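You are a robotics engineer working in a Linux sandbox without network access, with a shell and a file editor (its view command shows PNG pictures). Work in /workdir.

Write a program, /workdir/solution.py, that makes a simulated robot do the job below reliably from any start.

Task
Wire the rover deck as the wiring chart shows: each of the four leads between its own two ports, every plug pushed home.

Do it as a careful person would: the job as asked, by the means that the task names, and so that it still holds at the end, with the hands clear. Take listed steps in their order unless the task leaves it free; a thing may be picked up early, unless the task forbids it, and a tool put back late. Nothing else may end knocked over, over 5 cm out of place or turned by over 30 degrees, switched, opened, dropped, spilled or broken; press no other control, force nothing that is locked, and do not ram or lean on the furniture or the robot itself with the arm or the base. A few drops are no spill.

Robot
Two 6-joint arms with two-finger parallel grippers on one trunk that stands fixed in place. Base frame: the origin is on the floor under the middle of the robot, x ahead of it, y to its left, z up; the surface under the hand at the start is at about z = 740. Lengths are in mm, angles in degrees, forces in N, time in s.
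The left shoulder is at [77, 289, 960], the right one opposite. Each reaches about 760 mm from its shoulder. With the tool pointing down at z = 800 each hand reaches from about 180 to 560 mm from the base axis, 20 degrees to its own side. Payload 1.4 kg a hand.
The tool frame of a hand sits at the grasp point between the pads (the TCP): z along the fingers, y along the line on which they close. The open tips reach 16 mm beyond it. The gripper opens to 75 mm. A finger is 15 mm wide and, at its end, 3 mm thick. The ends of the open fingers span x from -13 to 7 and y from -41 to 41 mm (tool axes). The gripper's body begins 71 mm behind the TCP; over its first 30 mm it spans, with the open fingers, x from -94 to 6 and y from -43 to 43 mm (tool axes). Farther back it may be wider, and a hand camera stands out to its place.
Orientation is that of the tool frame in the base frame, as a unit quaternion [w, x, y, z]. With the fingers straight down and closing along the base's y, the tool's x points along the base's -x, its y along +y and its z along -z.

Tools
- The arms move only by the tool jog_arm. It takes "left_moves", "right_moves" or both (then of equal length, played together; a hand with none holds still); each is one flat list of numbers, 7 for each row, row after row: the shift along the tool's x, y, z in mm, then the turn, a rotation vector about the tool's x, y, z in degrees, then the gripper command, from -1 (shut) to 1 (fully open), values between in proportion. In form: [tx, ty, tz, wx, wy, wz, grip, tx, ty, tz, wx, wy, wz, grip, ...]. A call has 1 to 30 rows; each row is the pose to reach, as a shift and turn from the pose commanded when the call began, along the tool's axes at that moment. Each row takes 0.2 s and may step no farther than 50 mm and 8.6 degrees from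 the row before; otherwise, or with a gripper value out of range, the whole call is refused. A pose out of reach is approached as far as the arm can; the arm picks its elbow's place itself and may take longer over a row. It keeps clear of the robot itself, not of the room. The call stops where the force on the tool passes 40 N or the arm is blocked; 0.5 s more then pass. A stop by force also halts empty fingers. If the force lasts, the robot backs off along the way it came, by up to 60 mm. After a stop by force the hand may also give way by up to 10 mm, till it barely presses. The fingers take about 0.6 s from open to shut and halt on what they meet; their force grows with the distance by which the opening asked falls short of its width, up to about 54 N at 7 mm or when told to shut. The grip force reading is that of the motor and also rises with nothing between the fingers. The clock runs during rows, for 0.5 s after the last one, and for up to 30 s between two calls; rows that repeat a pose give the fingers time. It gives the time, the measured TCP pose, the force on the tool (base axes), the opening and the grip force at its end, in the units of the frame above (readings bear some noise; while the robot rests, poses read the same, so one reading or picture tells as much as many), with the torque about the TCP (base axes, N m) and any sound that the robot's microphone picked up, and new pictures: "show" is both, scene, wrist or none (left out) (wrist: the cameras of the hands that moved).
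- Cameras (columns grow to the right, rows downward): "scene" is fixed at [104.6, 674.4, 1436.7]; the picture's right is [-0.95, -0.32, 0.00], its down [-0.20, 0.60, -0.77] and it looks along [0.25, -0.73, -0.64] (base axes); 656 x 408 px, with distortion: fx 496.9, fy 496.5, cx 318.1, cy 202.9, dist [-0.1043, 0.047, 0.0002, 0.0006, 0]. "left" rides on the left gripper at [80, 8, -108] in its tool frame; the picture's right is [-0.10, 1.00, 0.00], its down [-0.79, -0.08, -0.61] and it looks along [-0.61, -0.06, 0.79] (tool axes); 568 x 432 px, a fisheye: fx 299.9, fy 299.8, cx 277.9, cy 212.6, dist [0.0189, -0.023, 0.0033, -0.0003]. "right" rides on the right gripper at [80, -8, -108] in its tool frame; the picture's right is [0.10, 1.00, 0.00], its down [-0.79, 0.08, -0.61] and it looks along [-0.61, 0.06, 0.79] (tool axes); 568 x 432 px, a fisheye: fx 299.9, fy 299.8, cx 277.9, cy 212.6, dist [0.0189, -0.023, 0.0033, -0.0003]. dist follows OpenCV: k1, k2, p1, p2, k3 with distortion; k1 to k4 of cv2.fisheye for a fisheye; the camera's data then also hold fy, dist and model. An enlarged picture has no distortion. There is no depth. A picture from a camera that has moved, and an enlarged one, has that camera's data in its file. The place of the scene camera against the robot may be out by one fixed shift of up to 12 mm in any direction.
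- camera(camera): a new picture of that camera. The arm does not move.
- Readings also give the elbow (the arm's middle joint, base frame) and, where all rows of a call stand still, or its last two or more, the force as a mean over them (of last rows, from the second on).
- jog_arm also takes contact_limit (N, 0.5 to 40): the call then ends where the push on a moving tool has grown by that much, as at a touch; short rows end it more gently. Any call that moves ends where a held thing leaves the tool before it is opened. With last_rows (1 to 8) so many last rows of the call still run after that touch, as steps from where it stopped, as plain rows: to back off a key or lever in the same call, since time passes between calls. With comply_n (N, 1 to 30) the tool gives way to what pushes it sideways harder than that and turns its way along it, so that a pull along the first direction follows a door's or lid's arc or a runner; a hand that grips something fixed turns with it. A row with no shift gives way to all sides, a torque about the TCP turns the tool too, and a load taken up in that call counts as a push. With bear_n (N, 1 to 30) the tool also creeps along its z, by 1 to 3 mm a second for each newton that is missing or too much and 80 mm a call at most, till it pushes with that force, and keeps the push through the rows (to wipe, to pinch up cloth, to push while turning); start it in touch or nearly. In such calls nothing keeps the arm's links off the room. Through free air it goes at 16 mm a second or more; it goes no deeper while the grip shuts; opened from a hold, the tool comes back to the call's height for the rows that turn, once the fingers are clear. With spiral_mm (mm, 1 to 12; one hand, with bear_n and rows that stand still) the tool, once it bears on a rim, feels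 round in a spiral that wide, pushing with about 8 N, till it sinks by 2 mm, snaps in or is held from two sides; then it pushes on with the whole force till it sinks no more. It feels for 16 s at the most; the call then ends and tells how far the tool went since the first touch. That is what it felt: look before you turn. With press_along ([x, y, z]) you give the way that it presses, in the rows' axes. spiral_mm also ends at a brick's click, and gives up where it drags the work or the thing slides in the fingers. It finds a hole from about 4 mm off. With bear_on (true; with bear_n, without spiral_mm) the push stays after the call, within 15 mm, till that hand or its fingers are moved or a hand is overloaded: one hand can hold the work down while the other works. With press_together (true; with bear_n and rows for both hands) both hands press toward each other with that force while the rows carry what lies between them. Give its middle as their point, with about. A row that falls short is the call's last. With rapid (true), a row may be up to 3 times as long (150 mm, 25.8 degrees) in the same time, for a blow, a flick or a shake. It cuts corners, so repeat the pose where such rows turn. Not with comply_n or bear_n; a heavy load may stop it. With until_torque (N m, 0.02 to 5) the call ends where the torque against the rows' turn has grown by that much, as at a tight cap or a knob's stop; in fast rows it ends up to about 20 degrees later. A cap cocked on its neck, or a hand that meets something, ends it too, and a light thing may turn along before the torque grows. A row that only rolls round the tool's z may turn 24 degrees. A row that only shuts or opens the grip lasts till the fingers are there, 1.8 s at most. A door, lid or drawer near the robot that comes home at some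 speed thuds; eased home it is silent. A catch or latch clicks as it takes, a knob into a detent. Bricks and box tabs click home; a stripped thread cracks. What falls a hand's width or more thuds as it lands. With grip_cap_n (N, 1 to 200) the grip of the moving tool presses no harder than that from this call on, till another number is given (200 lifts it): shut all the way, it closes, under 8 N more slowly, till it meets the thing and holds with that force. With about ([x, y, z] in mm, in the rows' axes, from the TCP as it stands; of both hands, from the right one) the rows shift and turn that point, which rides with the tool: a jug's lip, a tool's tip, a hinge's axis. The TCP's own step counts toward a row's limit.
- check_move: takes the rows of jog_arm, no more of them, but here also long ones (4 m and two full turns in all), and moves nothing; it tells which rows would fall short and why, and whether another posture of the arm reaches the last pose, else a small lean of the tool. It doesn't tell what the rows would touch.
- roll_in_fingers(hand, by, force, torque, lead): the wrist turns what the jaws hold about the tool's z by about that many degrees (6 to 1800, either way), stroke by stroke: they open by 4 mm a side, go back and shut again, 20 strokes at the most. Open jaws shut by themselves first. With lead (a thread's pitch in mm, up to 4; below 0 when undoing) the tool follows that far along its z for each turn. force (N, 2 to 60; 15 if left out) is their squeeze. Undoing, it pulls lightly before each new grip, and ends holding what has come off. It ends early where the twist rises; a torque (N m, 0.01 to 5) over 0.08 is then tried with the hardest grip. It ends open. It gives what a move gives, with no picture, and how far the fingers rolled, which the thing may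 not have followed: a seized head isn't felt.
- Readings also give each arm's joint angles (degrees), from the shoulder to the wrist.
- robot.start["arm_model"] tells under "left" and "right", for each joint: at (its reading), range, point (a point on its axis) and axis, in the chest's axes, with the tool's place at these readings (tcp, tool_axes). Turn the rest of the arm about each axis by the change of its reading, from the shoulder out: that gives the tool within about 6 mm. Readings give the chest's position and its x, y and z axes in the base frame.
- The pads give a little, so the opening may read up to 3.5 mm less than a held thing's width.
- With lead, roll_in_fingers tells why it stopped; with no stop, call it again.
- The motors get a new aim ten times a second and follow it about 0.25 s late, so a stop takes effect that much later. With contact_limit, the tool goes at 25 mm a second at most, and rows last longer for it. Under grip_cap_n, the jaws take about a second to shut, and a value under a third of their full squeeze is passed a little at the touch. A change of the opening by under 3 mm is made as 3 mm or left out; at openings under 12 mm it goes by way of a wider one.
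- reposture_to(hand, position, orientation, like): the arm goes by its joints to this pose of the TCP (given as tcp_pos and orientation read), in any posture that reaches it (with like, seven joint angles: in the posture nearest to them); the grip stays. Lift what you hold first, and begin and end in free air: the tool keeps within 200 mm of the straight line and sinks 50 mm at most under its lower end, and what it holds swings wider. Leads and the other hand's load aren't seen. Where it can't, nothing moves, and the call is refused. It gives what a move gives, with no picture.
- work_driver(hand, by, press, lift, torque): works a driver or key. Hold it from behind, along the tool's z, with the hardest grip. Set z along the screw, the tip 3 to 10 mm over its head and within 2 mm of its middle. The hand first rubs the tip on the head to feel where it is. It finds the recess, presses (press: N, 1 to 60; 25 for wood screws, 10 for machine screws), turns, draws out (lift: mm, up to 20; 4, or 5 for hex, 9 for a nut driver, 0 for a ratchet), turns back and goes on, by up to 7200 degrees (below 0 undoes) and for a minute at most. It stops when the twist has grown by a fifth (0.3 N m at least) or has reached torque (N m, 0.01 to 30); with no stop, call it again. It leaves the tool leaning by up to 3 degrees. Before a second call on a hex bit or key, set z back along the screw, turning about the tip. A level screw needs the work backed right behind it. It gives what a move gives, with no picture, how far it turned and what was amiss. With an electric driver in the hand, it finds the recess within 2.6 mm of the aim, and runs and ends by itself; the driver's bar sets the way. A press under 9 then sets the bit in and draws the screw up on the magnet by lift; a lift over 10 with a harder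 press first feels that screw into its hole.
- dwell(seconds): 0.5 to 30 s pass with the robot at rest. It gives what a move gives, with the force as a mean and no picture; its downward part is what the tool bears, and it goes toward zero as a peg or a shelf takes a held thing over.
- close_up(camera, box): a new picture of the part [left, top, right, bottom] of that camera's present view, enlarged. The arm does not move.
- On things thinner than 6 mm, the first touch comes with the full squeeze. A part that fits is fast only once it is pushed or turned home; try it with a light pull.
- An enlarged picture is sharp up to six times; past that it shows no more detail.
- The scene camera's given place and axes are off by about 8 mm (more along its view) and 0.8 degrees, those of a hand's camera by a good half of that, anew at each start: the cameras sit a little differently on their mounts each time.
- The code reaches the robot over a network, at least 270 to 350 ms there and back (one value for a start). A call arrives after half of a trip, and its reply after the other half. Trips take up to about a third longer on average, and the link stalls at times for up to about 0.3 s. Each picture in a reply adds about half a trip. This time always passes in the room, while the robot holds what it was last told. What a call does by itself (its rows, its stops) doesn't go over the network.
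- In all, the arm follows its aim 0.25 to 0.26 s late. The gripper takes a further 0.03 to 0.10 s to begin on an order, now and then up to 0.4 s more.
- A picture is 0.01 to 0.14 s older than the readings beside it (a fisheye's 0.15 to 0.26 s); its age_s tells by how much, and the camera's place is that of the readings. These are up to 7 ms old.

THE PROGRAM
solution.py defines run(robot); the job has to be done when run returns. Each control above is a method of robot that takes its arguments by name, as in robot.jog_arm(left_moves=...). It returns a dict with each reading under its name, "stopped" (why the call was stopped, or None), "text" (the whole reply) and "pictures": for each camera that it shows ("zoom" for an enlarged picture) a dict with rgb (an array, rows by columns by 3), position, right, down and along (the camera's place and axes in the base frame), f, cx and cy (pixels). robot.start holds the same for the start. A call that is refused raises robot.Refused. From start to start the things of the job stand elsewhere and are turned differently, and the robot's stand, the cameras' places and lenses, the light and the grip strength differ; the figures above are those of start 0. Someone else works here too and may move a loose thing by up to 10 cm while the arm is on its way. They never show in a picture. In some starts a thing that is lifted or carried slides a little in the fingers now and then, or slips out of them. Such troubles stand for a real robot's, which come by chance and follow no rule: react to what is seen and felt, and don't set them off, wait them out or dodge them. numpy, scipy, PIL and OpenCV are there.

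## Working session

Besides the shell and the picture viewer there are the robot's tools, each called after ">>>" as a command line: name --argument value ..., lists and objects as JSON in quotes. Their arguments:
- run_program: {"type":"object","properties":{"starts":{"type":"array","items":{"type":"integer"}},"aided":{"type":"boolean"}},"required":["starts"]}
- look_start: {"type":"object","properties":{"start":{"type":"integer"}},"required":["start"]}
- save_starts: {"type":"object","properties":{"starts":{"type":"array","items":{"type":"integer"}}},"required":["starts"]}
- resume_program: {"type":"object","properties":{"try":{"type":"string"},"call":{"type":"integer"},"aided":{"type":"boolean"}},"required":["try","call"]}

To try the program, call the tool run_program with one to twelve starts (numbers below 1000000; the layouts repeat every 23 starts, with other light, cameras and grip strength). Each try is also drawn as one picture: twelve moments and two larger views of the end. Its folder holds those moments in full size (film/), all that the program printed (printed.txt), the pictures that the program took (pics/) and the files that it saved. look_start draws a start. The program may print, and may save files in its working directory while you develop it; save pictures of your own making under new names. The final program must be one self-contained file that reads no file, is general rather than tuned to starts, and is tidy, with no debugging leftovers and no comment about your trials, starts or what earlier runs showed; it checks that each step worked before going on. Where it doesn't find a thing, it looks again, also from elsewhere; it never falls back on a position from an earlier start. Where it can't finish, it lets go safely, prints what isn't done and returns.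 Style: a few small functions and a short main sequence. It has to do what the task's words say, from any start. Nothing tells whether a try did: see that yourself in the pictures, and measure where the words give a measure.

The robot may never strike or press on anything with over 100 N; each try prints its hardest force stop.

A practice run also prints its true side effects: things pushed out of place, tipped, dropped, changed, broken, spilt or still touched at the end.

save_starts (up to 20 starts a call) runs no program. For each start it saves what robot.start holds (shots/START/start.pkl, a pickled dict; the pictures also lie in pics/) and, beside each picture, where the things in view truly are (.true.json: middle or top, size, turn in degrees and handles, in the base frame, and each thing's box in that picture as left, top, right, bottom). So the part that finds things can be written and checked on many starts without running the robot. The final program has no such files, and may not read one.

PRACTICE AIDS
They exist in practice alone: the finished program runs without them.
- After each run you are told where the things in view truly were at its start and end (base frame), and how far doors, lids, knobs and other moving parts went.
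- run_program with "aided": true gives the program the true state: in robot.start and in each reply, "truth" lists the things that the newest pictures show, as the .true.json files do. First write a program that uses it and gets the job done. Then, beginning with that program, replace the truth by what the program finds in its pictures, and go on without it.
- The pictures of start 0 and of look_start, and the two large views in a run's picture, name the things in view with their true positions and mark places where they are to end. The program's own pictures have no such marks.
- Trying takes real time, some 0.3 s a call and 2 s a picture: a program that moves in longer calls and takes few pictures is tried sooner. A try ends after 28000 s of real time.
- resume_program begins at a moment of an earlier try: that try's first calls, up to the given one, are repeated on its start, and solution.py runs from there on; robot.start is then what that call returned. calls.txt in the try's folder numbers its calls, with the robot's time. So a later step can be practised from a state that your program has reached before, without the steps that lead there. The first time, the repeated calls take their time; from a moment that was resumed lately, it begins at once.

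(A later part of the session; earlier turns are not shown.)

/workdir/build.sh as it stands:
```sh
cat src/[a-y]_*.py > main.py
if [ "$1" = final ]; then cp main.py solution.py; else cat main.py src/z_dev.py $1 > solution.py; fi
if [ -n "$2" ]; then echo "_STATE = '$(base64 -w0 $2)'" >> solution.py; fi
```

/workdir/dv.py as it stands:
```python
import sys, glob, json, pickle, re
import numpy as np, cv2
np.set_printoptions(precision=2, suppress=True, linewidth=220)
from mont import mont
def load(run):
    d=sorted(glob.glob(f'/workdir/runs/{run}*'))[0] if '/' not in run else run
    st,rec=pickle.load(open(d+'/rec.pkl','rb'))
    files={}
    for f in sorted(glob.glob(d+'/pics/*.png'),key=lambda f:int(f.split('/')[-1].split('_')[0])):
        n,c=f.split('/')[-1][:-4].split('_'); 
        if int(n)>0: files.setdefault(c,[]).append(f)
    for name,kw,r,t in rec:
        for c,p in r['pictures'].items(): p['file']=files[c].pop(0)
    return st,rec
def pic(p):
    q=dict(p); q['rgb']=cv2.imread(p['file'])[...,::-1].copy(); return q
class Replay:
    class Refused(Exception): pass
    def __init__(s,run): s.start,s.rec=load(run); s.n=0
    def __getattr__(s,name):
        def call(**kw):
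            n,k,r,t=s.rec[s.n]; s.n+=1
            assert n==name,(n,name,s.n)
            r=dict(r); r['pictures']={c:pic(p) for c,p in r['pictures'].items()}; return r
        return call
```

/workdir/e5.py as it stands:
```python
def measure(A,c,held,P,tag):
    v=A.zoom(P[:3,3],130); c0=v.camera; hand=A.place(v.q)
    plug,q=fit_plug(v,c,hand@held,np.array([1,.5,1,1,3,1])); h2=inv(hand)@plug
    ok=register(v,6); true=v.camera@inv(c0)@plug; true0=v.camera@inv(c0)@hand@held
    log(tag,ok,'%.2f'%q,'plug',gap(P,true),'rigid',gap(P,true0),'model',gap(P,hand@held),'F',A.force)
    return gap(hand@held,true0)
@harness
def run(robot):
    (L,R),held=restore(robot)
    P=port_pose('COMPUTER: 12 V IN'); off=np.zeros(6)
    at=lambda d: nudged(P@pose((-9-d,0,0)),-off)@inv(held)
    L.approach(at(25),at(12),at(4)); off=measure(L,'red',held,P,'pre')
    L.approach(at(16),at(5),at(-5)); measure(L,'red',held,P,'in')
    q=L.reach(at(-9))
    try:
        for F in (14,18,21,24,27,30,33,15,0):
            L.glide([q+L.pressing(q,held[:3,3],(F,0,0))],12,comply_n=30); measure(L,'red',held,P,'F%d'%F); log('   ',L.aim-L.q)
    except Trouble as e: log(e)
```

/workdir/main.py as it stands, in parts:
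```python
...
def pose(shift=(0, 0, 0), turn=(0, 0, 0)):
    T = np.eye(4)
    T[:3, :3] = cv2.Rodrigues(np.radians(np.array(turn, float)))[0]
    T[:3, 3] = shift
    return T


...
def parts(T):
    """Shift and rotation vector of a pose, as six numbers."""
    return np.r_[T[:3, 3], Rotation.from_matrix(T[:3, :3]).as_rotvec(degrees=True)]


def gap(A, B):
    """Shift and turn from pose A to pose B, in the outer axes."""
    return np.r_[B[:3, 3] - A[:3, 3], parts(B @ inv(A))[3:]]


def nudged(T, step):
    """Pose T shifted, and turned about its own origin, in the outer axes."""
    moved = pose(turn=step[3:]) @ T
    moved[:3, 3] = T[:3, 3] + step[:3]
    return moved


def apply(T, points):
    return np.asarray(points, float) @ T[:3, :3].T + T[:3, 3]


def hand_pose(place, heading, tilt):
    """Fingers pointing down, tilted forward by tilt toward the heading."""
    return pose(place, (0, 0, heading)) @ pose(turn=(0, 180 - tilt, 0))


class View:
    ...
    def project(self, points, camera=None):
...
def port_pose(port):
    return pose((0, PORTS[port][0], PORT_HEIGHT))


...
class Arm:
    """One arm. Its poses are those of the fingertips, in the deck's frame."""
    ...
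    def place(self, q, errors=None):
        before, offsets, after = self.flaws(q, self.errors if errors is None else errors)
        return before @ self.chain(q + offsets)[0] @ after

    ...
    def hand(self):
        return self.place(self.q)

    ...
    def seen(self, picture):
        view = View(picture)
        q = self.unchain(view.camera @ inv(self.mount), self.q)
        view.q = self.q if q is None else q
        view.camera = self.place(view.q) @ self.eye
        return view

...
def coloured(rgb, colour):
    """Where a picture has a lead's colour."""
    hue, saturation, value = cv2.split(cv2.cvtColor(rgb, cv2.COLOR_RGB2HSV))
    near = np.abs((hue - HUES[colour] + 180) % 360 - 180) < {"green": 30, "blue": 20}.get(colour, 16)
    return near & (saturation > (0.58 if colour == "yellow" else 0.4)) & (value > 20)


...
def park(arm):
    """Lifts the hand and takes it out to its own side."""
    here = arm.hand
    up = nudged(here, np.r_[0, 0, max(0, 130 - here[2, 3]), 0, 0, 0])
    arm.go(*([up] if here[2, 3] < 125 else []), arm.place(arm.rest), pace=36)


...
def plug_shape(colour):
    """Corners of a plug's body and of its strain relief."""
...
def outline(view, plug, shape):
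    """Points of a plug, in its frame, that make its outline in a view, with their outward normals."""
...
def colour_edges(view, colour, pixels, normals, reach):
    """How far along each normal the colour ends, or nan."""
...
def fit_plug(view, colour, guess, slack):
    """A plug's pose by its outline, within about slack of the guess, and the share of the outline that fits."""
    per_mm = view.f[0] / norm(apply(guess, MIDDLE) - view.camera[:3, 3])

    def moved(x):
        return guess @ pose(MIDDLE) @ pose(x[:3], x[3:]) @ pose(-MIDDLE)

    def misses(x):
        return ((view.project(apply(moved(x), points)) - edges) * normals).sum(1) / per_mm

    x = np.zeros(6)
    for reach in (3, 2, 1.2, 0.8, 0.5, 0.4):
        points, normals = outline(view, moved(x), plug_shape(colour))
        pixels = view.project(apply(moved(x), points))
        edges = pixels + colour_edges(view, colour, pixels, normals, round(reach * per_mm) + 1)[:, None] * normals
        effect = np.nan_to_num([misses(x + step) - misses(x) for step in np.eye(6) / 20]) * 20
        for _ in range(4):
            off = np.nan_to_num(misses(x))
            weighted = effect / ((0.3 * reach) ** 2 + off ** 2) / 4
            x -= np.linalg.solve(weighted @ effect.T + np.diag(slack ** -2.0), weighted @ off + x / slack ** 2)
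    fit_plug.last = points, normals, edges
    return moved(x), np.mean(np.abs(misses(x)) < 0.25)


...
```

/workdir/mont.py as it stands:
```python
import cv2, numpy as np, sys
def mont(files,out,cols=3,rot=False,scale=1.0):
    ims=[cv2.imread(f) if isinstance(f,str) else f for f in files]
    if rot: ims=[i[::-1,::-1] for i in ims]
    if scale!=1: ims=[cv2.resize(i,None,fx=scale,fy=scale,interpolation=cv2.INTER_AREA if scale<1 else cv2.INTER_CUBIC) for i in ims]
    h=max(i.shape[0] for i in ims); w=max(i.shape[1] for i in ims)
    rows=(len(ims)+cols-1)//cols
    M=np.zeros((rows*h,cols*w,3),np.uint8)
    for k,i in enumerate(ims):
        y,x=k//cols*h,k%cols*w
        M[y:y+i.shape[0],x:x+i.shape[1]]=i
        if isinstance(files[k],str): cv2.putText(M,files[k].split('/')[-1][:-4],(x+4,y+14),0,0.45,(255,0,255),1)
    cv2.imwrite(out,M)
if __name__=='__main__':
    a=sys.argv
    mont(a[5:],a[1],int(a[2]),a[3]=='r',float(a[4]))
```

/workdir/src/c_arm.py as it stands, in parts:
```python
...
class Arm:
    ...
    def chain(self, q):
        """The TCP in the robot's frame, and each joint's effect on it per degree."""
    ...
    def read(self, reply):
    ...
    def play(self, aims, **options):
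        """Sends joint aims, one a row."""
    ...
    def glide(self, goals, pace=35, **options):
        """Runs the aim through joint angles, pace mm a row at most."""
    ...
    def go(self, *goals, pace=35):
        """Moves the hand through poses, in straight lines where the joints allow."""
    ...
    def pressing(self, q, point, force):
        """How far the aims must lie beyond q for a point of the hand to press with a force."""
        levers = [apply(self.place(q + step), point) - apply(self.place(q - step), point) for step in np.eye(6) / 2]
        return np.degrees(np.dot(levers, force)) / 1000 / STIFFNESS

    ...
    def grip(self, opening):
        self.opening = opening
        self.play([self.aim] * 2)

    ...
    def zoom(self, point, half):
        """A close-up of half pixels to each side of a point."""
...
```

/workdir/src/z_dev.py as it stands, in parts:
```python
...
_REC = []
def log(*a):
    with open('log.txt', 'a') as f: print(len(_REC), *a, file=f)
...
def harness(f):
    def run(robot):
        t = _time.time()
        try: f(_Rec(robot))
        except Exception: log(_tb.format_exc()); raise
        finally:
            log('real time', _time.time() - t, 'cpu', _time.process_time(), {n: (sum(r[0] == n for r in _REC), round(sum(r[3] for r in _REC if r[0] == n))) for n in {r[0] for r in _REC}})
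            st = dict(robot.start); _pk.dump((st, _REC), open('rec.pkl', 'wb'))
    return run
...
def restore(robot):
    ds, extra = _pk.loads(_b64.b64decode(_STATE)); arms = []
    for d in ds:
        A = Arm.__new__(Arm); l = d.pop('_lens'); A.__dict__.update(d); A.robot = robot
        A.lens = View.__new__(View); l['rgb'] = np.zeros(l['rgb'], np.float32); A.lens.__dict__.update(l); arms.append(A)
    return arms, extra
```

>>> resume_program --try "runs/008_start0" --call 31

```text
start 0: the program ran to its end; ended at 78 s after 7 calls; force stops 0; side effects: rv red lead b is still touched; picture: runs/013_start0/film.png
truly, at the start (base frame, mm): red deck lead middle [283.0, 155.0, 743.0]; red plug middle [250.0, 48.0, 746.0], turned 175.0 degrees; red plug middle [296.0, 44.0, 746.0], turned 175.0 degrees; blue deck lead middle [380.0, 186.0, 743.0]; blue plug middle [393.0, 76.0, 746.0], turned -161.0 degrees; blue plug middle [436.0, 90.0, 746.0], turned -161.0 degrees; green deck lead middle [422.0, -109.0, 743.0]; green plug middle [403.0, 4.0, 746.0], turned -2.0 degrees; green plug middle [449.0, 2.0, 746.0], turned -2.0 degrees; yellow deck lead middle [237.0, -233.0, 742.0]; yellow plug middle [270.0, -115.0, 747.0], turned -26.0 degrees; yellow plug middle [311.0, -135.0, 747.0], turned -26.0 degrees
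truly, at the end (base frame, mm): red deck lead middle [329.0, 150.0, 751.0]; red plug middle [250.0, 47.0, 746.0], turned 169.0 degrees; red plug middle [461.0, 100.0, 776.0], turned -90.0 degrees; blue deck lead middle [380.0, 186.0, 743.0]; blue plug middle [393.0, 76.0, 746.0], turned -161.0 degrees; blue plug middle [436.0, 90.0, 746.0], turned -161.0 degrees; green deck lead middle [422.0, -109.0, 743.0]; green plug middle [403.0, 4.0, 746.0], turned -2.0 degrees; green plug middle [449.0, 2.0, 746.0], turned -2.0 degrees; yellow deck lead middle [237.0, -233.0, 742.0]; yellow plug middle [270.0, -115.0, 747.0], turned -26.0 degrees; yellow plug middle [311.0, -135.0, 747.0], turned -26.0 degrees; wiring chart middle [739.0, -59.0, 873.0], turned -91.0 degrees; gps receiver middle [410.0, 520.0, 748.0], turned -90.0 degrees
```

```bash
cd /workdir; d=$(ls -d runs/* | tail -1); cut -c1-900 $d/log.txt
```

```text
2 pre True 0.85 plug [-14.42  -0.81   0.12   0.17   0.04  -0.27] rigid [-14.34  -1.08   0.27   0.03  -0.02   0.07] model [-15.05   0.68  -0.09   0.14  -0.13   0.01] F [-2.8  0.8  0.2]
4 in True 0.82 plug [-9.79 -0.31  0.49  0.45  0.57 -0.51] rigid [-9.74 -0.61  0.66  0.31  0.61 -0.28] model [-10.05   1.34  -0.08   0.47   0.51  -0.23] F [-5.4  2.1  1.6]
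6 F14 True 0.84 plug [-6.11 -0.25  0.45 -0.04  0.14 -0.55] rigid [-6.14 -0.58  0.63 -0.14  0.27 -0.44] model [-2.6   3.4   2.56  0.2  -0.55  0.14] F [-14.8   1.5  -0.7]
6     [ -2.09  -0.7   -4.21 -16.02   5.87  -0.04]
7 REPLY stopped in row 3 (left hand): the arm was blocked; the commanded pose is now the measured one []
7 the left arm was stopped: stopped in row 3 (left hand): the arm was blocked; the commanded pose is now the measured one
7 real time 22.463663339614868 cpu 0.877451685 {'jog_arm': (4, 18), 'close_up': (3, 4)}
```

```bash
cd /workdir; python3 - <<'E'
s=open('e5.py').read()
a=s.index("    try:"); 
s=s[:a]+'''    def bear(Fs,N,**kw):
        d=L.chain(L.aim)[0][:3,:3].T@L.chain(q)[0][:3,:3]@held[:3,0]
        L.play([q+L.pressing(q,held[:3,3],(F,0,0)) for F in Fs],bear_n=N,press_along=[float(x) for x in d])
        measure(L,'red',held,P,'F%d'%Fs[-1]); log('   ',L.aim-L.q,_REC[-2][2]['time'])
    try:
        L.glide([q+L.pressing(q,held[:3,3],(12,0,0))],25)
        for F in (15,18,21,24,27,30): bear([F-1.5,F],F)
        bear([26,22,18,14,10,6,2],10)
        L.play([q+L.pressing(q,held[:3,3],(F,0,0)) for F in (4,6,8)],contact_limit=2)
    except Trouble as e: log(e)
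    measure(L,'red',held,P,'relaxed')
    L.grip(26); measure(L,'red',held,P,'open')
    L.go(nudged(L.hand,np.array([-8,0,30,0,0,0.])),nudged(L.hand,np.array([-60,0,60,0,0,0.])))
    L.zoom(P[:3,3],70)
    L.go(hand_pose((-30,150,70),-70,10)); L.zoom(P[:3,3],50)
    park(L); L.play([L.aim],show='both')
'''
open('e5.py','w').write(s)
E
sh build.sh e5.py runs/008_start0/cp_b.pkl
```

```text
(no output)
```

>>> resume_program --try "runs/008_start0" --call 31

```text
start 0: the program ran to its end; ended at 99 s after 19 calls; force stops 0; side effects: none; picture: runs/014_start0/film.png
truly, at the start (base frame, mm): red deck lead middle [283.0, 155.0, 743.0]; red plug middle [250.0, 48.0, 746.0], turned 175.0 degrees; red plug middle [296.0, 44.0, 746.0], turned 175.0 degrees; blue deck lead middle [380.0, 186.0, 743.0]; blue plug middle [393.0, 76.0, 746.0], turned -161.0 degrees; blue plug middle [436.0, 90.0, 746.0], turned -161.0 degrees; green deck lead middle [422.0, -109.0, 743.0]; green plug middle [403.0, 4.0, 746.0], turned -2.0 degrees; green plug middle [449.0, 2.0, 746.0], turned -2.0 degrees; yellow deck lead middle [237.0, -233.0, 742.0]; yellow plug middle [270.0, -115.0, 747.0], turned -26.0 degrees; yellow plug middle [311.0, -135.0, 747.0], turned -26.0 degrees
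truly, at the end (base frame, mm): red deck lead middle [333.0, 150.0, 752.0]; red plug middle [250.0, 47.0, 746.0], turned 167.0 degrees; red plug middle [466.0, 100.0, 776.0], turned -90.0 degrees; blue deck lead middle [380.0, 186.0, 743.0]; blue plug middle [393.0, 76.0, 746.0], turned -161.0 degrees; blue plug middle [436.0, 90.0, 746.0], turned -161.0 degrees; green deck lead middle [422.0, -109.0, 743.0]; green plug middle [403.0, 4.0, 746.0], turned -2.0 degrees; green plug middle [449.0, 2.0, 746.0], turned -2.0 degrees; yellow deck lead middle [237.0, -233.0, 742.0]; yellow plug middle [270.0, -115.0, 747.0], turned -26.0 degrees; yellow plug middle [311.0, -135.0, 747.0], turned -26.0 degrees; gps receiver middle [410.0, 520.0, 748.0], turned -90.0 degrees; teal mailer right inner wall middle [373.0, 617.0, 741.0], turned to 0.0 degrees (shut 90.0, open 0.0); teal mailer right wall top middle [373.0, 649.0, 741.0], turned to 0.0 degrees (shut 90.0, open 0.0); teal mailer right front ear middle [291.0, 691.0, 741.0], turned to -0.0 degrees (shut 90.0, open 0.0)
truly, parts that move: teal mailer right inner wall turns from 90 (shut) to 0 (open) degrees: 0 at the start, 0 to 0 on the way, 0 at the end; teal mailer right wall top turns from 90 (shut) to 0 (open) degrees: 0 at the start, 0 to 0 on the way, 0 at the end; teal mailer right front ear turns from 90 (shut) to 0 (open) degrees: -0 at the start, -0 to -0 on the way, -0 at the end
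```

```bash
cd /workdir; d=$(ls -d runs/* | tail -1); cut -c1-900 $d/log.txt;  python3 mont.py v/m.png 2 r 1 $(ls $d/pics/*zoom.png | tail -2)
```

```text
2 pre True 0.87 plug [-13.72  -1.26   1.26   0.12  -0.08   0.06] rigid [-13.65  -1.54   1.43  -0.01  -0.11   0.34] model [-14.4    0.21   1.03   0.1   -0.22   0.3 ] F [-3.   0.9  0.2]
4 in True 0.82 plug [-9.85 -0.34  0.51  0.32  0.6  -0.54] rigid [-9.81 -0.61  0.68  0.17  0.66 -0.25] model [-10.2    1.38   0.02   0.34   0.56  -0.19] F [-5.5  2.1  1.4]
7 F15 True 0.82 plug [-5.57 -0.22  0.52  0.22  0.58 -0.51] rigid [-5.54 -0.59  0.69  0.14  0.66 -0.47] model [-1.4   3.6   2.78  0.49 -0.22  0.15] F [-22.7   5.    1.4]
7     [ -2.14  -1.06  -3.93 -17.73   6.39   0.01] 75.9
9 F18 True 0.82 plug [-4.86 -0.2   0.53  0.28  0.77 -0.59] rigid [-4.86 -0.57  0.72  0.23  0.8  -0.57] model [ 0.39  4.06  3.06  0.58 -0.22  0.11] F [-23.7   3.2  -0.4]
9     [ -2.4   -1.64  -3.97 -21.81   7.7    0.3 ] 77.8
10 REPLY stopped in row 2 (left hand): the arm was blocked; the commanded pose is now the measured one ['heard: snap']
10 the left arm was stopped: stopped in row 2 (left hand): the arm was blocked; the commanded pose is now the measured one
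11 relaxed True 0.77 plug [-0.79 -0.21  0.56 -0.19  0.68  0.04] rigid [-0.69 -0.67  0.69 -0.19  0.71 -0.1 ] model [-1.47  1.21  0.55  0.04  0.91 -0.07] F [ 1.2 -1.1 -3.7]
13 open True 0.87 plug [-0.42 -0.01  0.41 -0.22  0.29  0.25] rigid [-0.25  0.26  0.9  -0.02  0.5  -0.04] model [-1.01  2.24  0.83  0.21  0.78  0.07] F [ 0.  -0.3 -0.3]
19 real time 50.12922263145447 cpu 1.186197516 {'close_up': (8, 13), 'jog_arm': (11, 36)}
```

View /workdir/v/m.png

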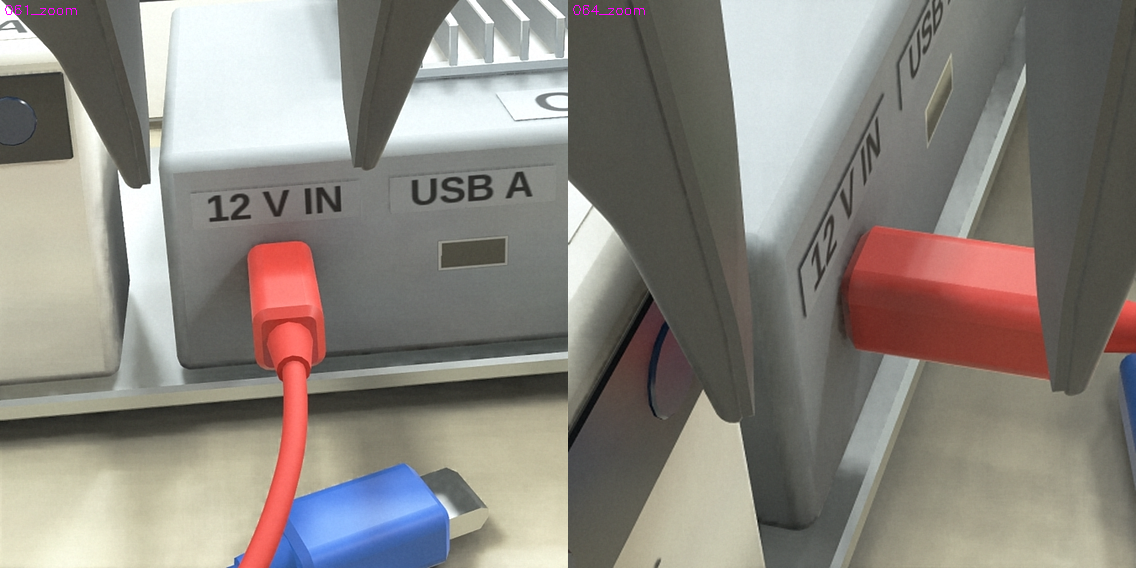

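```bash
cd /workdir; cat > e6.py <<'E'
@harness
def run(robot):
    (L,R),held=restore(robot); L.read(robot.start); L.aim=L.q
    P=port_pose('COMPUTER: 12 V IN'); q=L.q.copy(); H=L.hand
    ff=lambda F: q+L.pressing(q,held[:3,3],(F,0,0))
    def call(tag,rows,**kw):
        r=robot.jog_arm(left_moves=[float(x) for x in rows],**kw); L.read(r); log(tag,r['time'],r['stopped'],L.force,gap(H,L.hand)); return r['stopped']
    def way(): return [float(x) for x in L.chain(L.aim)[0][:3,:3].T@L.chain(q)[0][:3,:3]@held[:3,0]]
    def reset():
        d=np.array(way()); call('reset',[x for k in range(1,8) for x in (*(d*6*k),0,0,0,-1)],contact_limit=0.5); L.aim=L.q
    # 1: rotation rows + creep
    L.glide([ff(12)],25); T0=L.chain(L.aim)[0]
    if not call('rot+creep',[x for F in np.linspace(12,22,16) for x in (0,0,0,*parts(inv(T0)@L.chain(ff(F))[0])[3:],-1)],bear_n=28,press_along=way()): reset()
    L.aim=L.q
    # 2: about the wrist
    L.glide([ff(12)],25); T0=L.chain(L.aim)[0]; a=np.array([-42,0,-240.])
    if not call('about',[x for F in np.linspace(12,26,8)[1:] for x in (*parts(pose(-a)@inv(T0)@L.chain(ff(F))[0]@pose(a)),-1)],about=list(a)): reset()
    L.aim=L.q
    # 3: up and down in one call
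    L.glide([ff(12)],25); T0=L.chain(L.aim)[0]
    if not call('updown',[x for F in (15,18,21,24,24,24,21,18,15,12) for x in (*parts(inv(T0)@L.chain(ff(F))[0]),-1)]): L.glide([q])
    else: L.aim=L.q
    # 4: bear, full rows
    L.glide([ff(12)],25); T0=L.chain(L.aim)[0]
    if not call('bearfull',[x for F in np.linspace(12,28,9)[1:] for x in (*parts(inv(T0)@L.chain(ff(F))[0]),-1)],bear_n=24,press_along=way()): reset()
    L.aim=L.q
E
sh build.sh e6.py runs/008_start0/cp_b.pkl; sed -n 40,44p runs/014_start0/calls.txt
```

```text
40 78.2 s close_up
41 80.3 s jog_arm
42 80.6 s close_up
43 82.4 s jog_arm
44 82.8 s close_up
```

>>> resume_program --try "runs/014_start0" --call 41

```text
start 0: the program crashed; ended at 92 s after 5 calls; force stops 1, the hardest at 40 N; side effects: rv red lead b is still touched; picture: runs/015_start0/film.png
truly, at the start (base frame, mm): red deck lead middle [283.0, 155.0, 743.0]; red plug middle [250.0, 48.0, 746.0], turned 175.0 degrees; red plug middle [296.0, 44.0, 746.0], turned 175.0 degrees; blue deck lead middle [380.0, 186.0, 743.0]; blue plug middle [393.0, 76.0, 746.0], turned -161.0 degrees; blue plug middle [436.0, 90.0, 746.0], turned -161.0 degrees; green deck lead middle [422.0, -109.0, 743.0]; green plug middle [403.0, 4.0, 746.0], turned -2.0 degrees; green plug middle [449.0, 2.0, 746.0], turned -2.0 degrees; yellow deck lead middle [237.0, -233.0, 742.0]; yellow plug middle [270.0, -115.0, 747.0], turned -26.0 degrees; yellow plug middle [311.0, -135.0, 747.0], turned -26.0 degrees
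truly, at the end (base frame, mm): red deck lead middle [333.0, 150.0, 752.0]; red plug middle [250.0, 47.0, 746.0], turned 167.0 degrees; red plug middle [466.0, 100.0, 777.0], turned -90.0 degrees; blue deck lead middle [380.0, 186.0, 743.0]; blue plug middle [393.0, 76.0, 746.0], turned -161.0 degrees; blue plug middle [436.0, 90.0, 746.0], turned -161.0 degrees; green deck lead middle [422.0, -109.0, 743.0]; green plug middle [403.0, 4.0, 746.0], turned -2.0 degrees; green plug middle [449.0, 2.0, 746.0], turned -2.0 degrees; yellow deck lead middle [237.0, -233.0, 742.0]; yellow plug middle [270.0, -115.0, 747.0], turned -26.0 degrees; yellow plug middle [311.0, -135.0, 747.0], turned -26.0 degrees; wiring chart middle [739.0, -59.0, 873.0], turned -91.0 degrees; gps receiver middle [410.0, 520.0, 748.0], turned -90.0 degrees
Traceback (most recent call last):
  File "solution.py", line 669, in run
    try: f(_Rec(robot))
         ~^^^^^^^^^^^^^
  File "solution.py", line 707, in run
    L.glide([ff(12)],25); T0=L.chain(L.aim)[0]
    ~~~~~~~^^^^^^^^^^^^^
  File "solution.py", line 358, in glide
    self.play(aims, **options)
    ~~~~~~~~~^^^^^^^^^^^^^^^^^
  File "solution.py", line 348, in play
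    raise Trouble(f"the {self.side} arm was stopped: {reply['stopped']}")
<run_path>.Trouble: the left arm was stopped: stopped in row 4 (left hand): the arm was blocked; the commanded pose is now the measured one
```

```bash
cd /workdir; d=$(ls -d runs/* | tail -1); grep -v REPLY $d/log.txt | cut -c1-300
```

```text
2 rot+creep 85.3 stopped in row 13 (left hand): the force on the tool passed its limit at 40 N (the readings are from after the stop); the commanded pose is now the measured one [-1.4 -1.2 -3.9] [-0.11  0.44  0.14  0.28  0.83 -0.15]
4 about 89.6 stopped in row 7 (left hand): the arm was blocked; the commanded pose is now the measured one [-0.1 -0.4 -4.1] [ 0.04  0.03  0.4  -0.47  0.48 -0.  ]
5 Traceback (most recent call last):
  File "solution.py", line 669, in run
    try: f(_Rec(robot))
         ~^^^^^^^^^^^^^
  File "solution.py", line 707, in run
    L.glide([ff(12)],25); T0=L.chain(L.aim)[0]
    ~~~~~~~^^^^^^^^^^^^^
  File "solution.py", line 358, in glide
    self.play(aims, **options)
    ~~~~~~~~~^^^^^^^^^^^^^^^^^
  File "solution.py", line 348, in play
    raise Trouble(f"the {self.side} arm was stopped: {reply['stopped']}")
<run_path>.Trouble: the left arm was stopped: stopped in row 4 (left hand): the arm was blocked; the commanded pose is now the measured one

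5 real time 19.604982376098633 cpu 0.524283713 {'jog_arm': (5, 20)}
```

```bash
cd /workdir; python3 - <<'E'
from dv import *
for run in ('015',):
  st,rec=load(run); print(st['time'],st['left_tcp_pos'])
  for r in rec: 
    if r[0]=='jog_arm': print(len(r[1]['left_moves'])//7,np.reshape(r[1]['left_moves'],(-1,7))[-1],{k:v for k,v in r[1].items() if k!='left_moves'}); print('   ',[l[5:] for l in r[2]['text'].split('\n') if not l.startswith(('right','chest','left_elb','left joints','left_gr','stops so'))])
E
```

```text
80.3 [459.0, 97.2, 790.7]
4 [-95.67  -6.6   -7.67   1.32 -18.21  -6.92  -1.  ] {}
    [' 82.0', 'tcp_pos: [462.9, 98.8, 792.5]', 'orientation: [0.288, 0.009, 0.958, -0.001]', 'contact_force: [-12.4, -1.1, 1.3]', 'moment: [-0.06, 0.1, 0.04]', 'joint angles: [30.0, 34.2, 0.0, 108.5, 7.3, 105.7, 24.7]']
16 [  0.     0.     0.     0.65 -14.91  -6.7   -1.  ] {'bear_n': 28, 'press_along': [-0.6257054095075794, -0.08399300521094863, 0.7755242843319519]}
    [' 85.3', 'tcp_pos: [459.1, 97.6, 790.8]', 'orientation: [0.273, 0.013, 0.962, -0.001]', 'contact_force: [-1.4, -1.2, -3.9]', 'moment: [0.08, 0.06, 0.01]', 'joint angles: [30.1, 34.7, 0.0, 107.4, 9.5, 104.8, 24.8]', 'ed in row 13 (left hand): the force on the tool passed its limit at 40 N (the readings are from after the stop); the commanded pose is now the measured one']
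4 [-95.45  -6.51  -9.05   1.48 -19.04  -7.21  -1.  ] {}
    [' 87.0', 'tcp_pos: [462.7, 98.6, 792.7]', 'orientation: [0.287, 0.01, 0.958, 0.001]', 'contact_force: [-10.5, -0.1, 0.3]', 'moment: [-0.01, 0.17, -0.06]', 'joint angles: [30.1, 34.3, 0.0, 108.3, 7.6, 105.8, 24.6]']
7 [-25.34  -2.94  -4.15   0.84 -20.78  -9.61  -1.  ] {'about': [np.float64(-42.0), np.float64(0.0), np.float64(-240.0)]}
    [' 89.6', 'tcp_pos: [459.2, 97.4, 791.1]', 'orientation: [0.276, 0.01, 0.961, -0.007]', 'contact_force: [-0.1, -0.4, -4.1]', 'moment: [0.01, 0.22, -0.05]', 'joint angles: [29.9, 34.3, 0.0, 108.2, 8.4, 104.4, 24.9]', 'ed in row 7 (left hand): the arm was blocked; the commanded pose is now the measured one']
4 [-95.2   -7.26  -8.16   0.98 -18.7   -6.61  -1.  ] {}
    [' 91.7', 'tcp_pos: [458.8, 97.0, 790.9]', 'orientation: [0.275, 0.011, 0.961, -0.009]', 'contact_force: [2.3, -0.2, -3.8]', 'moment: [0.04, 0.11, -0.02]', 'joint angles: [29.8, 34.3, 0.0, 108.1, 8.6, 104.0, 24.8]', 'ed in row 4 (left hand): the arm was blocked; the commanded pose is now the measured one']
```

```bash
cd /workdir; python3 - <<'E'
s=open('e6.py').read()
a=s.index("    # 1:")
s=s[:a]+'''    for top in (22,30,35):
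        T0=L.chain(L.aim)[0]; Fs=[*np.arange(4,top,3.),top,top,top,*np.arange(top-4,0,-4.),0]
        if call('updown%d'%top,[x for F in Fs for x in (*parts(inv(T0)@L.chain(ff(F))[0]),-1)]): L.aim=L.q
        else: L.aim=q
        log(len(Fs),[l for l in _REC[-1][2]['text'].split('\\n') if not l.startswith(('right','chest','left'))])
'''
open('e6.py','w').write(s)
E
sh build.sh e6.py runs/008_start0/cp_b.pkl
```

```text
(no output)
```

>>> resume_program --try "runs/014_start0" --call 41

```text
start 0: the program ran to its end; ended at 90 s after 3 calls; force stops 0; side effects: rv red lead b is still touched; picture: runs/016_start0/film.png
truly, at the start (base frame, mm): red deck lead middle [283.0, 155.0, 743.0]; red plug middle [250.0, 48.0, 746.0], turned 175.0 degrees; red plug middle [296.0, 44.0, 746.0], turned 175.0 degrees; blue deck lead middle [380.0, 186.0, 743.0]; blue plug middle [393.0, 76.0, 746.0], turned -161.0 degrees; blue plug middle [436.0, 90.0, 746.0], turned -161.0 degrees; green deck lead middle [422.0, -109.0, 743.0]; green plug middle [403.0, 4.0, 746.0], turned -2.0 degrees; green plug middle [449.0, 2.0, 746.0], turned -2.0 degrees; yellow deck lead middle [237.0, -233.0, 742.0]; yellow plug middle [270.0, -115.0, 747.0], turned -26.0 degrees; yellow plug middle [311.0, -135.0, 747.0], turned -26.0 degrees
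truly, at the end (base frame, mm): red deck lead middle [333.0, 150.0, 752.0]; red plug middle [250.0, 47.0, 746.0], turned 167.0 degrees; red plug middle [466.0, 100.0, 777.0], turned -90.0 degrees; blue deck lead middle [380.0, 186.0, 743.0]; blue plug middle [393.0, 76.0, 746.0], turned -161.0 degrees; blue plug middle [436.0, 90.0, 746.0], turned -161.0 degrees; green deck lead middle [422.0, -109.0, 743.0]; green plug middle [403.0, 4.0, 746.0], turned -2.0 degrees; green plug middle [449.0, 2.0, 746.0], turned -2.0 degrees; yellow deck lead middle [237.0, -233.0, 742.0]; yellow plug middle [270.0, -115.0, 747.0], turned -26.0 degrees; yellow plug middle [311.0, -135.0, 747.0], turned -26.0 degrees; wiring chart middle [739.0, -59.0, 873.0], turned -91.0 degrees; gps receiver middle [410.0, 520.0, 748.0], turned -90.0 degrees
```

```bash
cd /workdir; d=$(ls -d runs/* | tail -1); grep -v REPLY $d/log.txt | cut -c1-300
```

```text
1 updown22 84.2 None [-2.2 -0.3  3.8] [ 0.27  0.05 -0.31  0.14 -0.25 -0.08]
1 15 ['time: 84.2', 'stops so far: 1']
2 updown30 87.3 stopped in row 11 (left hand): the arm was blocked; the commanded pose is now the measured one [-1.3  0.5 -4. ] [ 0.03 -0.16  0.38 -1.06  0.38 -0.04]
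2 20 ['time: 87.3', 'stops so far: 2', 'stopped in row 11 (left hand): the arm was blocked; the commanded pose is now the measured one']
3 updown35 90.3 stopped in row 11 (left hand): the arm was blocked; the commanded pose is now the measured one [ 0.4  0.5 -4.9] [-0.11 -0.1   0.48 -1.17  0.49 -0.07]
3 23 ['time: 90.3', 'stops so far: 3', 'stopped in row 11 (left hand): the arm was blocked; the commanded pose is now the measured one']
3 real time 17.874441623687744 cpu 0.504191658 {'jog_arm': (3, 18)}
```

```bash
cd /workdir; python3 - <<'E'
s=open('e6.py').read()
s=s.replace("for top in (22,30,35):","for top,hold in ((30,2),(35,2),(45,2),(15,12),(20,12)):").replace("Fs=[*np.arange(4,top,3.),top,top,top,*np.arange(top-4,0,-4.),0]","Fs=[*np.arange(5,top,5.),*[top]*hold,*np.arange(top-5,0,-5.),0]")
open('e6.py','w').write(s)
E
sh build.sh e6.py runs/008_start0/cp_b.pkl
```

```text
(no output)
```

>>> resume_program --try "runs/014_start0" --call 41

```text
start 0: the program ran to its end; ended at 97 s after 5 calls; force stops 0; side effects: rv red lead b is still touched; picture: runs/017_start0/film.png
truly, at the start (base frame, mm): red deck lead middle [283.0, 155.0, 743.0]; red plug middle [250.0, 48.0, 746.0], turned 175.0 degrees; red plug middle [296.0, 44.0, 746.0], turned 175.0 degrees; blue deck lead middle [380.0, 186.0, 743.0]; blue plug middle [393.0, 76.0, 746.0], turned -161.0 degrees; blue plug middle [436.0, 90.0, 746.0], turned -161.0 degrees; green deck lead middle [422.0, -109.0, 743.0]; green plug middle [403.0, 4.0, 746.0], turned -2.0 degrees; green plug middle [449.0, 2.0, 746.0], turned -2.0 degrees; yellow deck lead middle [237.0, -233.0, 742.0]; yellow plug middle [270.0, -115.0, 747.0], turned -26.0 degrees; yellow plug middle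 [311.0, -135.0, 747.0], turned -26.0 degrees
truly, at the end (base frame, mm): red deck lead middle [333.0, 150.0, 751.0]; red plug middle [250.0, 47.0, 746.0], turned 167.0 degrees; red plug middle [466.0, 101.0, 776.0], turned -91.0 degrees; blue deck lead middle [380.0, 186.0, 743.0]; blue plug middle [393.0, 76.0, 746.0], turned -161.0 degrees; blue plug middle [436.0, 90.0, 746.0], turned -161.0 degrees; green deck lead middle [422.0, -109.0, 743.0]; green plug middle [403.0, 4.0, 746.0], turned -2.0 degrees; green plug middle [449.0, 2.0, 746.0], turned -2.0 degrees; yellow deck lead middle [237.0, -233.0, 742.0]; yellow plug middle [270.0, -115.0, 747.0], turned -26.0 degrees; yellow plug middle [311.0, -135.0, 747.0], turned -26.0 degrees; wiring chart middle [739.0, -59.0, 873.0], turned -91.0 degrees; gps receiver middle [410.0, 520.0, 748.0], turned -90.0 degrees
```

```bash
cd /workdir; d=$(ls -d runs/* | tail -1); grep updown $d/log.txt | cut -c1-300
```

```text
1 updown30 82.7 stopped in row 8 (left hand): the arm was blocked; the commanded pose is now the measured one [-2.1  1.9 -3.5] [ 0.01 -0.13  0.39 -0.95  0.49 -0.01]
2 updown35 85.2 stopped in row 8 (left hand): the arm was blocked; the commanded pose is now the measured one [-4.1  0.6 -4.3] [ 0.17  0.01  1.06 -1.76  0.4  -0.11]
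3 updown45 87.7 stopped in row 8 (left hand): the arm was blocked; the commanded pose is now the measured one [-2.7  1.8 -2.5] [ 0.52  0.26  1.23 -1.34 -0.11 -0.36]
4 updown15 92.0 None [-0.6 -0.4 -1.5] [ 0.35  0.67  0.09  0.93 -0.48 -0.82]
5 updown20 96.8 None [ 0.2 -1.6 -1.7] [ 0.24  0.35  0.1   1.19 -0.37 -0.87]
```

```bash
cd /workdir; d=runs/014_start0; python3 - <<'E'
import cv2,glob
from mont import mont
f=sorted(glob.glob('runs/014_start0/pics/*scene.png'))[-1]; g=sorted(glob.glob('runs/014_start0/pics/*left.png'))[-1]
mont([cv2.imread(f),cv2.imread(g)[::-1,::-1]],'v/m.png',2,False,1.2)
E
```

```text
(no output)
```

View /workdir/v/m.png

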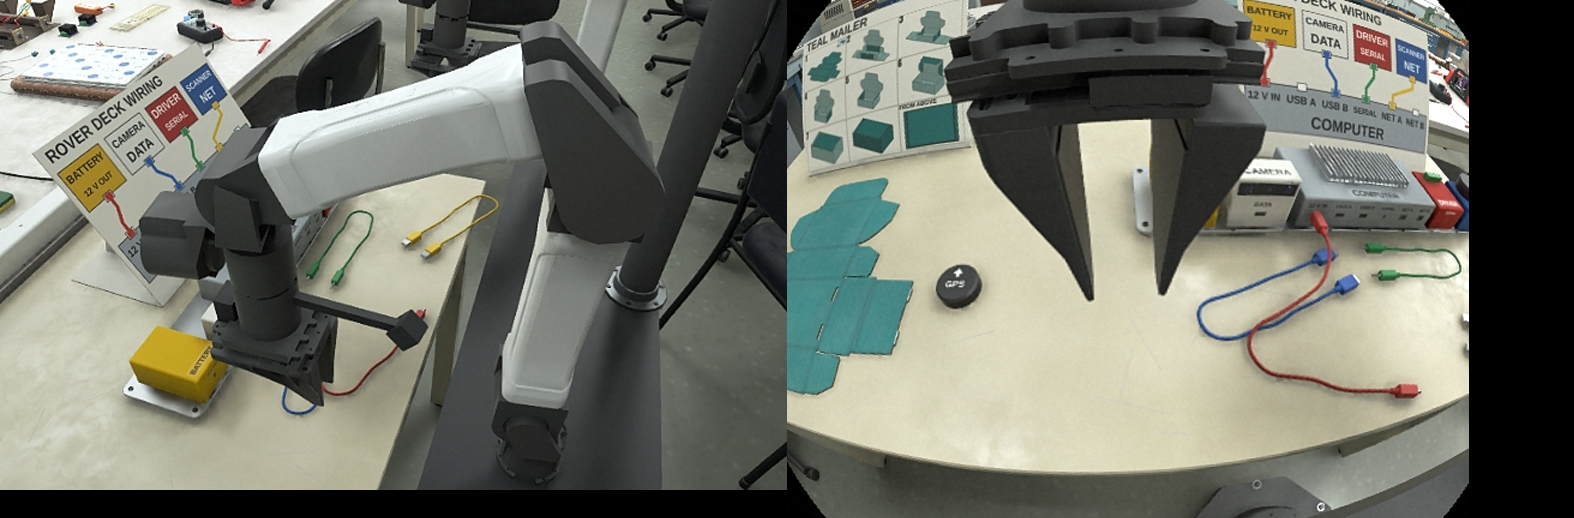

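```bash
cd /workdir; python3 - <<'E'
s=open('src/z_dev.py').read()
s+='''
_FITS = []
_fit_plug = fit_plug
def fit_plug(view, colour, guess, slack):
    out = _fit_plug(view, colour, guess, slack); _FITS.append((len(_REC) - 1, view.camera.copy(), colour, guess, slack, out)); return out
'''
s=s.replace("st = dict(robot.start);","_pk.dump(_FITS, open('fits.pkl', 'wb')); st = dict(robot.start);")
open('src/z_dev.py','w').write(s)
s=open('src/e_plug.py').read().replace("    fit_plug.last = points, normals, edges\n","")
open('src/e_plug.py','w').write(s)
E
cat >> dv.py <<'E'
def drawfit(v,c,plug,size=380,half=24):
    import main as M
    im=np.clip(v.rgb,0,255).astype(np.uint8)[...,::-1].copy()
    pm=v.f[0]/np.linalg.norm(M.apply(plug,M.MIDDLE)-v.camera[:3,3]); mid=v.project(M.apply(plug,M.MIDDLE-[3,0,0])); k=size/(2*half*pm)
    A=np.array([[-k,0,size/2+k*mid[0]],[0,-k,size/2+k*mid[1]]])
    out=cv2.warpAffine(im,A,(size,size),flags=cv2.INTER_CUBIC)
    m=cv2.warpAffine(M.coloured(v.rgb,c).astype(np.uint8),A,(size,size),flags=cv2.INTER_NEAREST)>0; out[~m]=out[~m]*0.7
    p,n=M.outline(v,plug,M.plug_shape(c)); px=v.project(M.apply(plug,p)); e=px+M.colour_edges(v,c,px,n,round(0.8*pm)+1)[:,None]*n
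    for a,b in zip(px,e):
        cv2.circle(out,tuple(np.int32((A@[*a,1])*8)),8,(255,255,255),-1,cv2.LINE_AA,3)
        if np.isfinite(b).all(): cv2.circle(out,tuple(np.int32((A@[*b,1])*8)),8,(255,0,255),-1,cv2.LINE_AA,3)
    return out
E
sh build.sh e3.py; cat > t4.py <<'E'
from dv import *
import main as M
from main import *
src=open('runs/008_start0/solution.py').read()
st,rec=load('008'); ds,held=pickle.load(open('runs/008_start0/cp_b.pkl','rb'))
A=Arm.__new__(Arm); A.__dict__.update(ds[0]); ims=[]
for i,G in ((19,pose((-188,27.3,6.5),(0,0,-95))),(21,pose((-188,27.3,6.5),(0,0,-95))),(23,pose((-188,27.3,6.5),(0,0,-95))),(26,None),(30,None),(33,None),(36,None),(39,None)):
    v=A.seen(pic(rec[i][2]['pictures']['zoom'])); hand=A.place(v.q)
    g=G if G is not None else hand@held
    T,q=fit_plug(v,'red',g,np.array([3,2,2,1,1 if G is not None else 3,3])); print(i,'%.2f'%q,parts(T),parts(inv(T)@hand)); ims.append(drawfit(v,'red',T))
mont(ims,'v/m.png',4)
E
python3 t4.py
```

```text
19 1.00 [-188.24   27.3     6.33   -0.1    -0.32  -95.13] [-23.49   2.16  30.22  -1.2  147.57   0.07]
21 0.89 [-188.97   26.82    6.88   -0.03   -0.38  -95.22] [-22.93  -0.14   4.2   -0.23 147.34  -0.71]
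23 0.78 [-187.36   27.98    7.12   -0.09   -0.41  -94.8 ] [-20.83  -3.61  -4.43   0.45 147.67  -0.7 ]
26 0.75 [-190.23   29.74   50.99    0.36   -0.24  -95.73] [-19.88  -0.07  -4.96  -0.89 147.19  -0.37]
30 0.80 [-36.84 101.82  36.1   -0.02   0.34  -0.12] [-19.49   0.01  -5.14  -0.99 147.1   -0.23]
33 0.79 [-18.22 100.92  36.29   0.01   0.22   0.13] [-19.7    0.05  -5.08  -0.99 147.26  -0.24]
36 0.78 [-18.09 101.31  36.52   0.21  -0.11  -0.37] [-19.67   0.05  -5.07  -1.69 147.48  -0.37]
39 0.82 [-18.14 101.8   37.12   0.25   0.    -0.13] [-19.66   0.07  -5.1   -1.15 147.22  -0.26]
```

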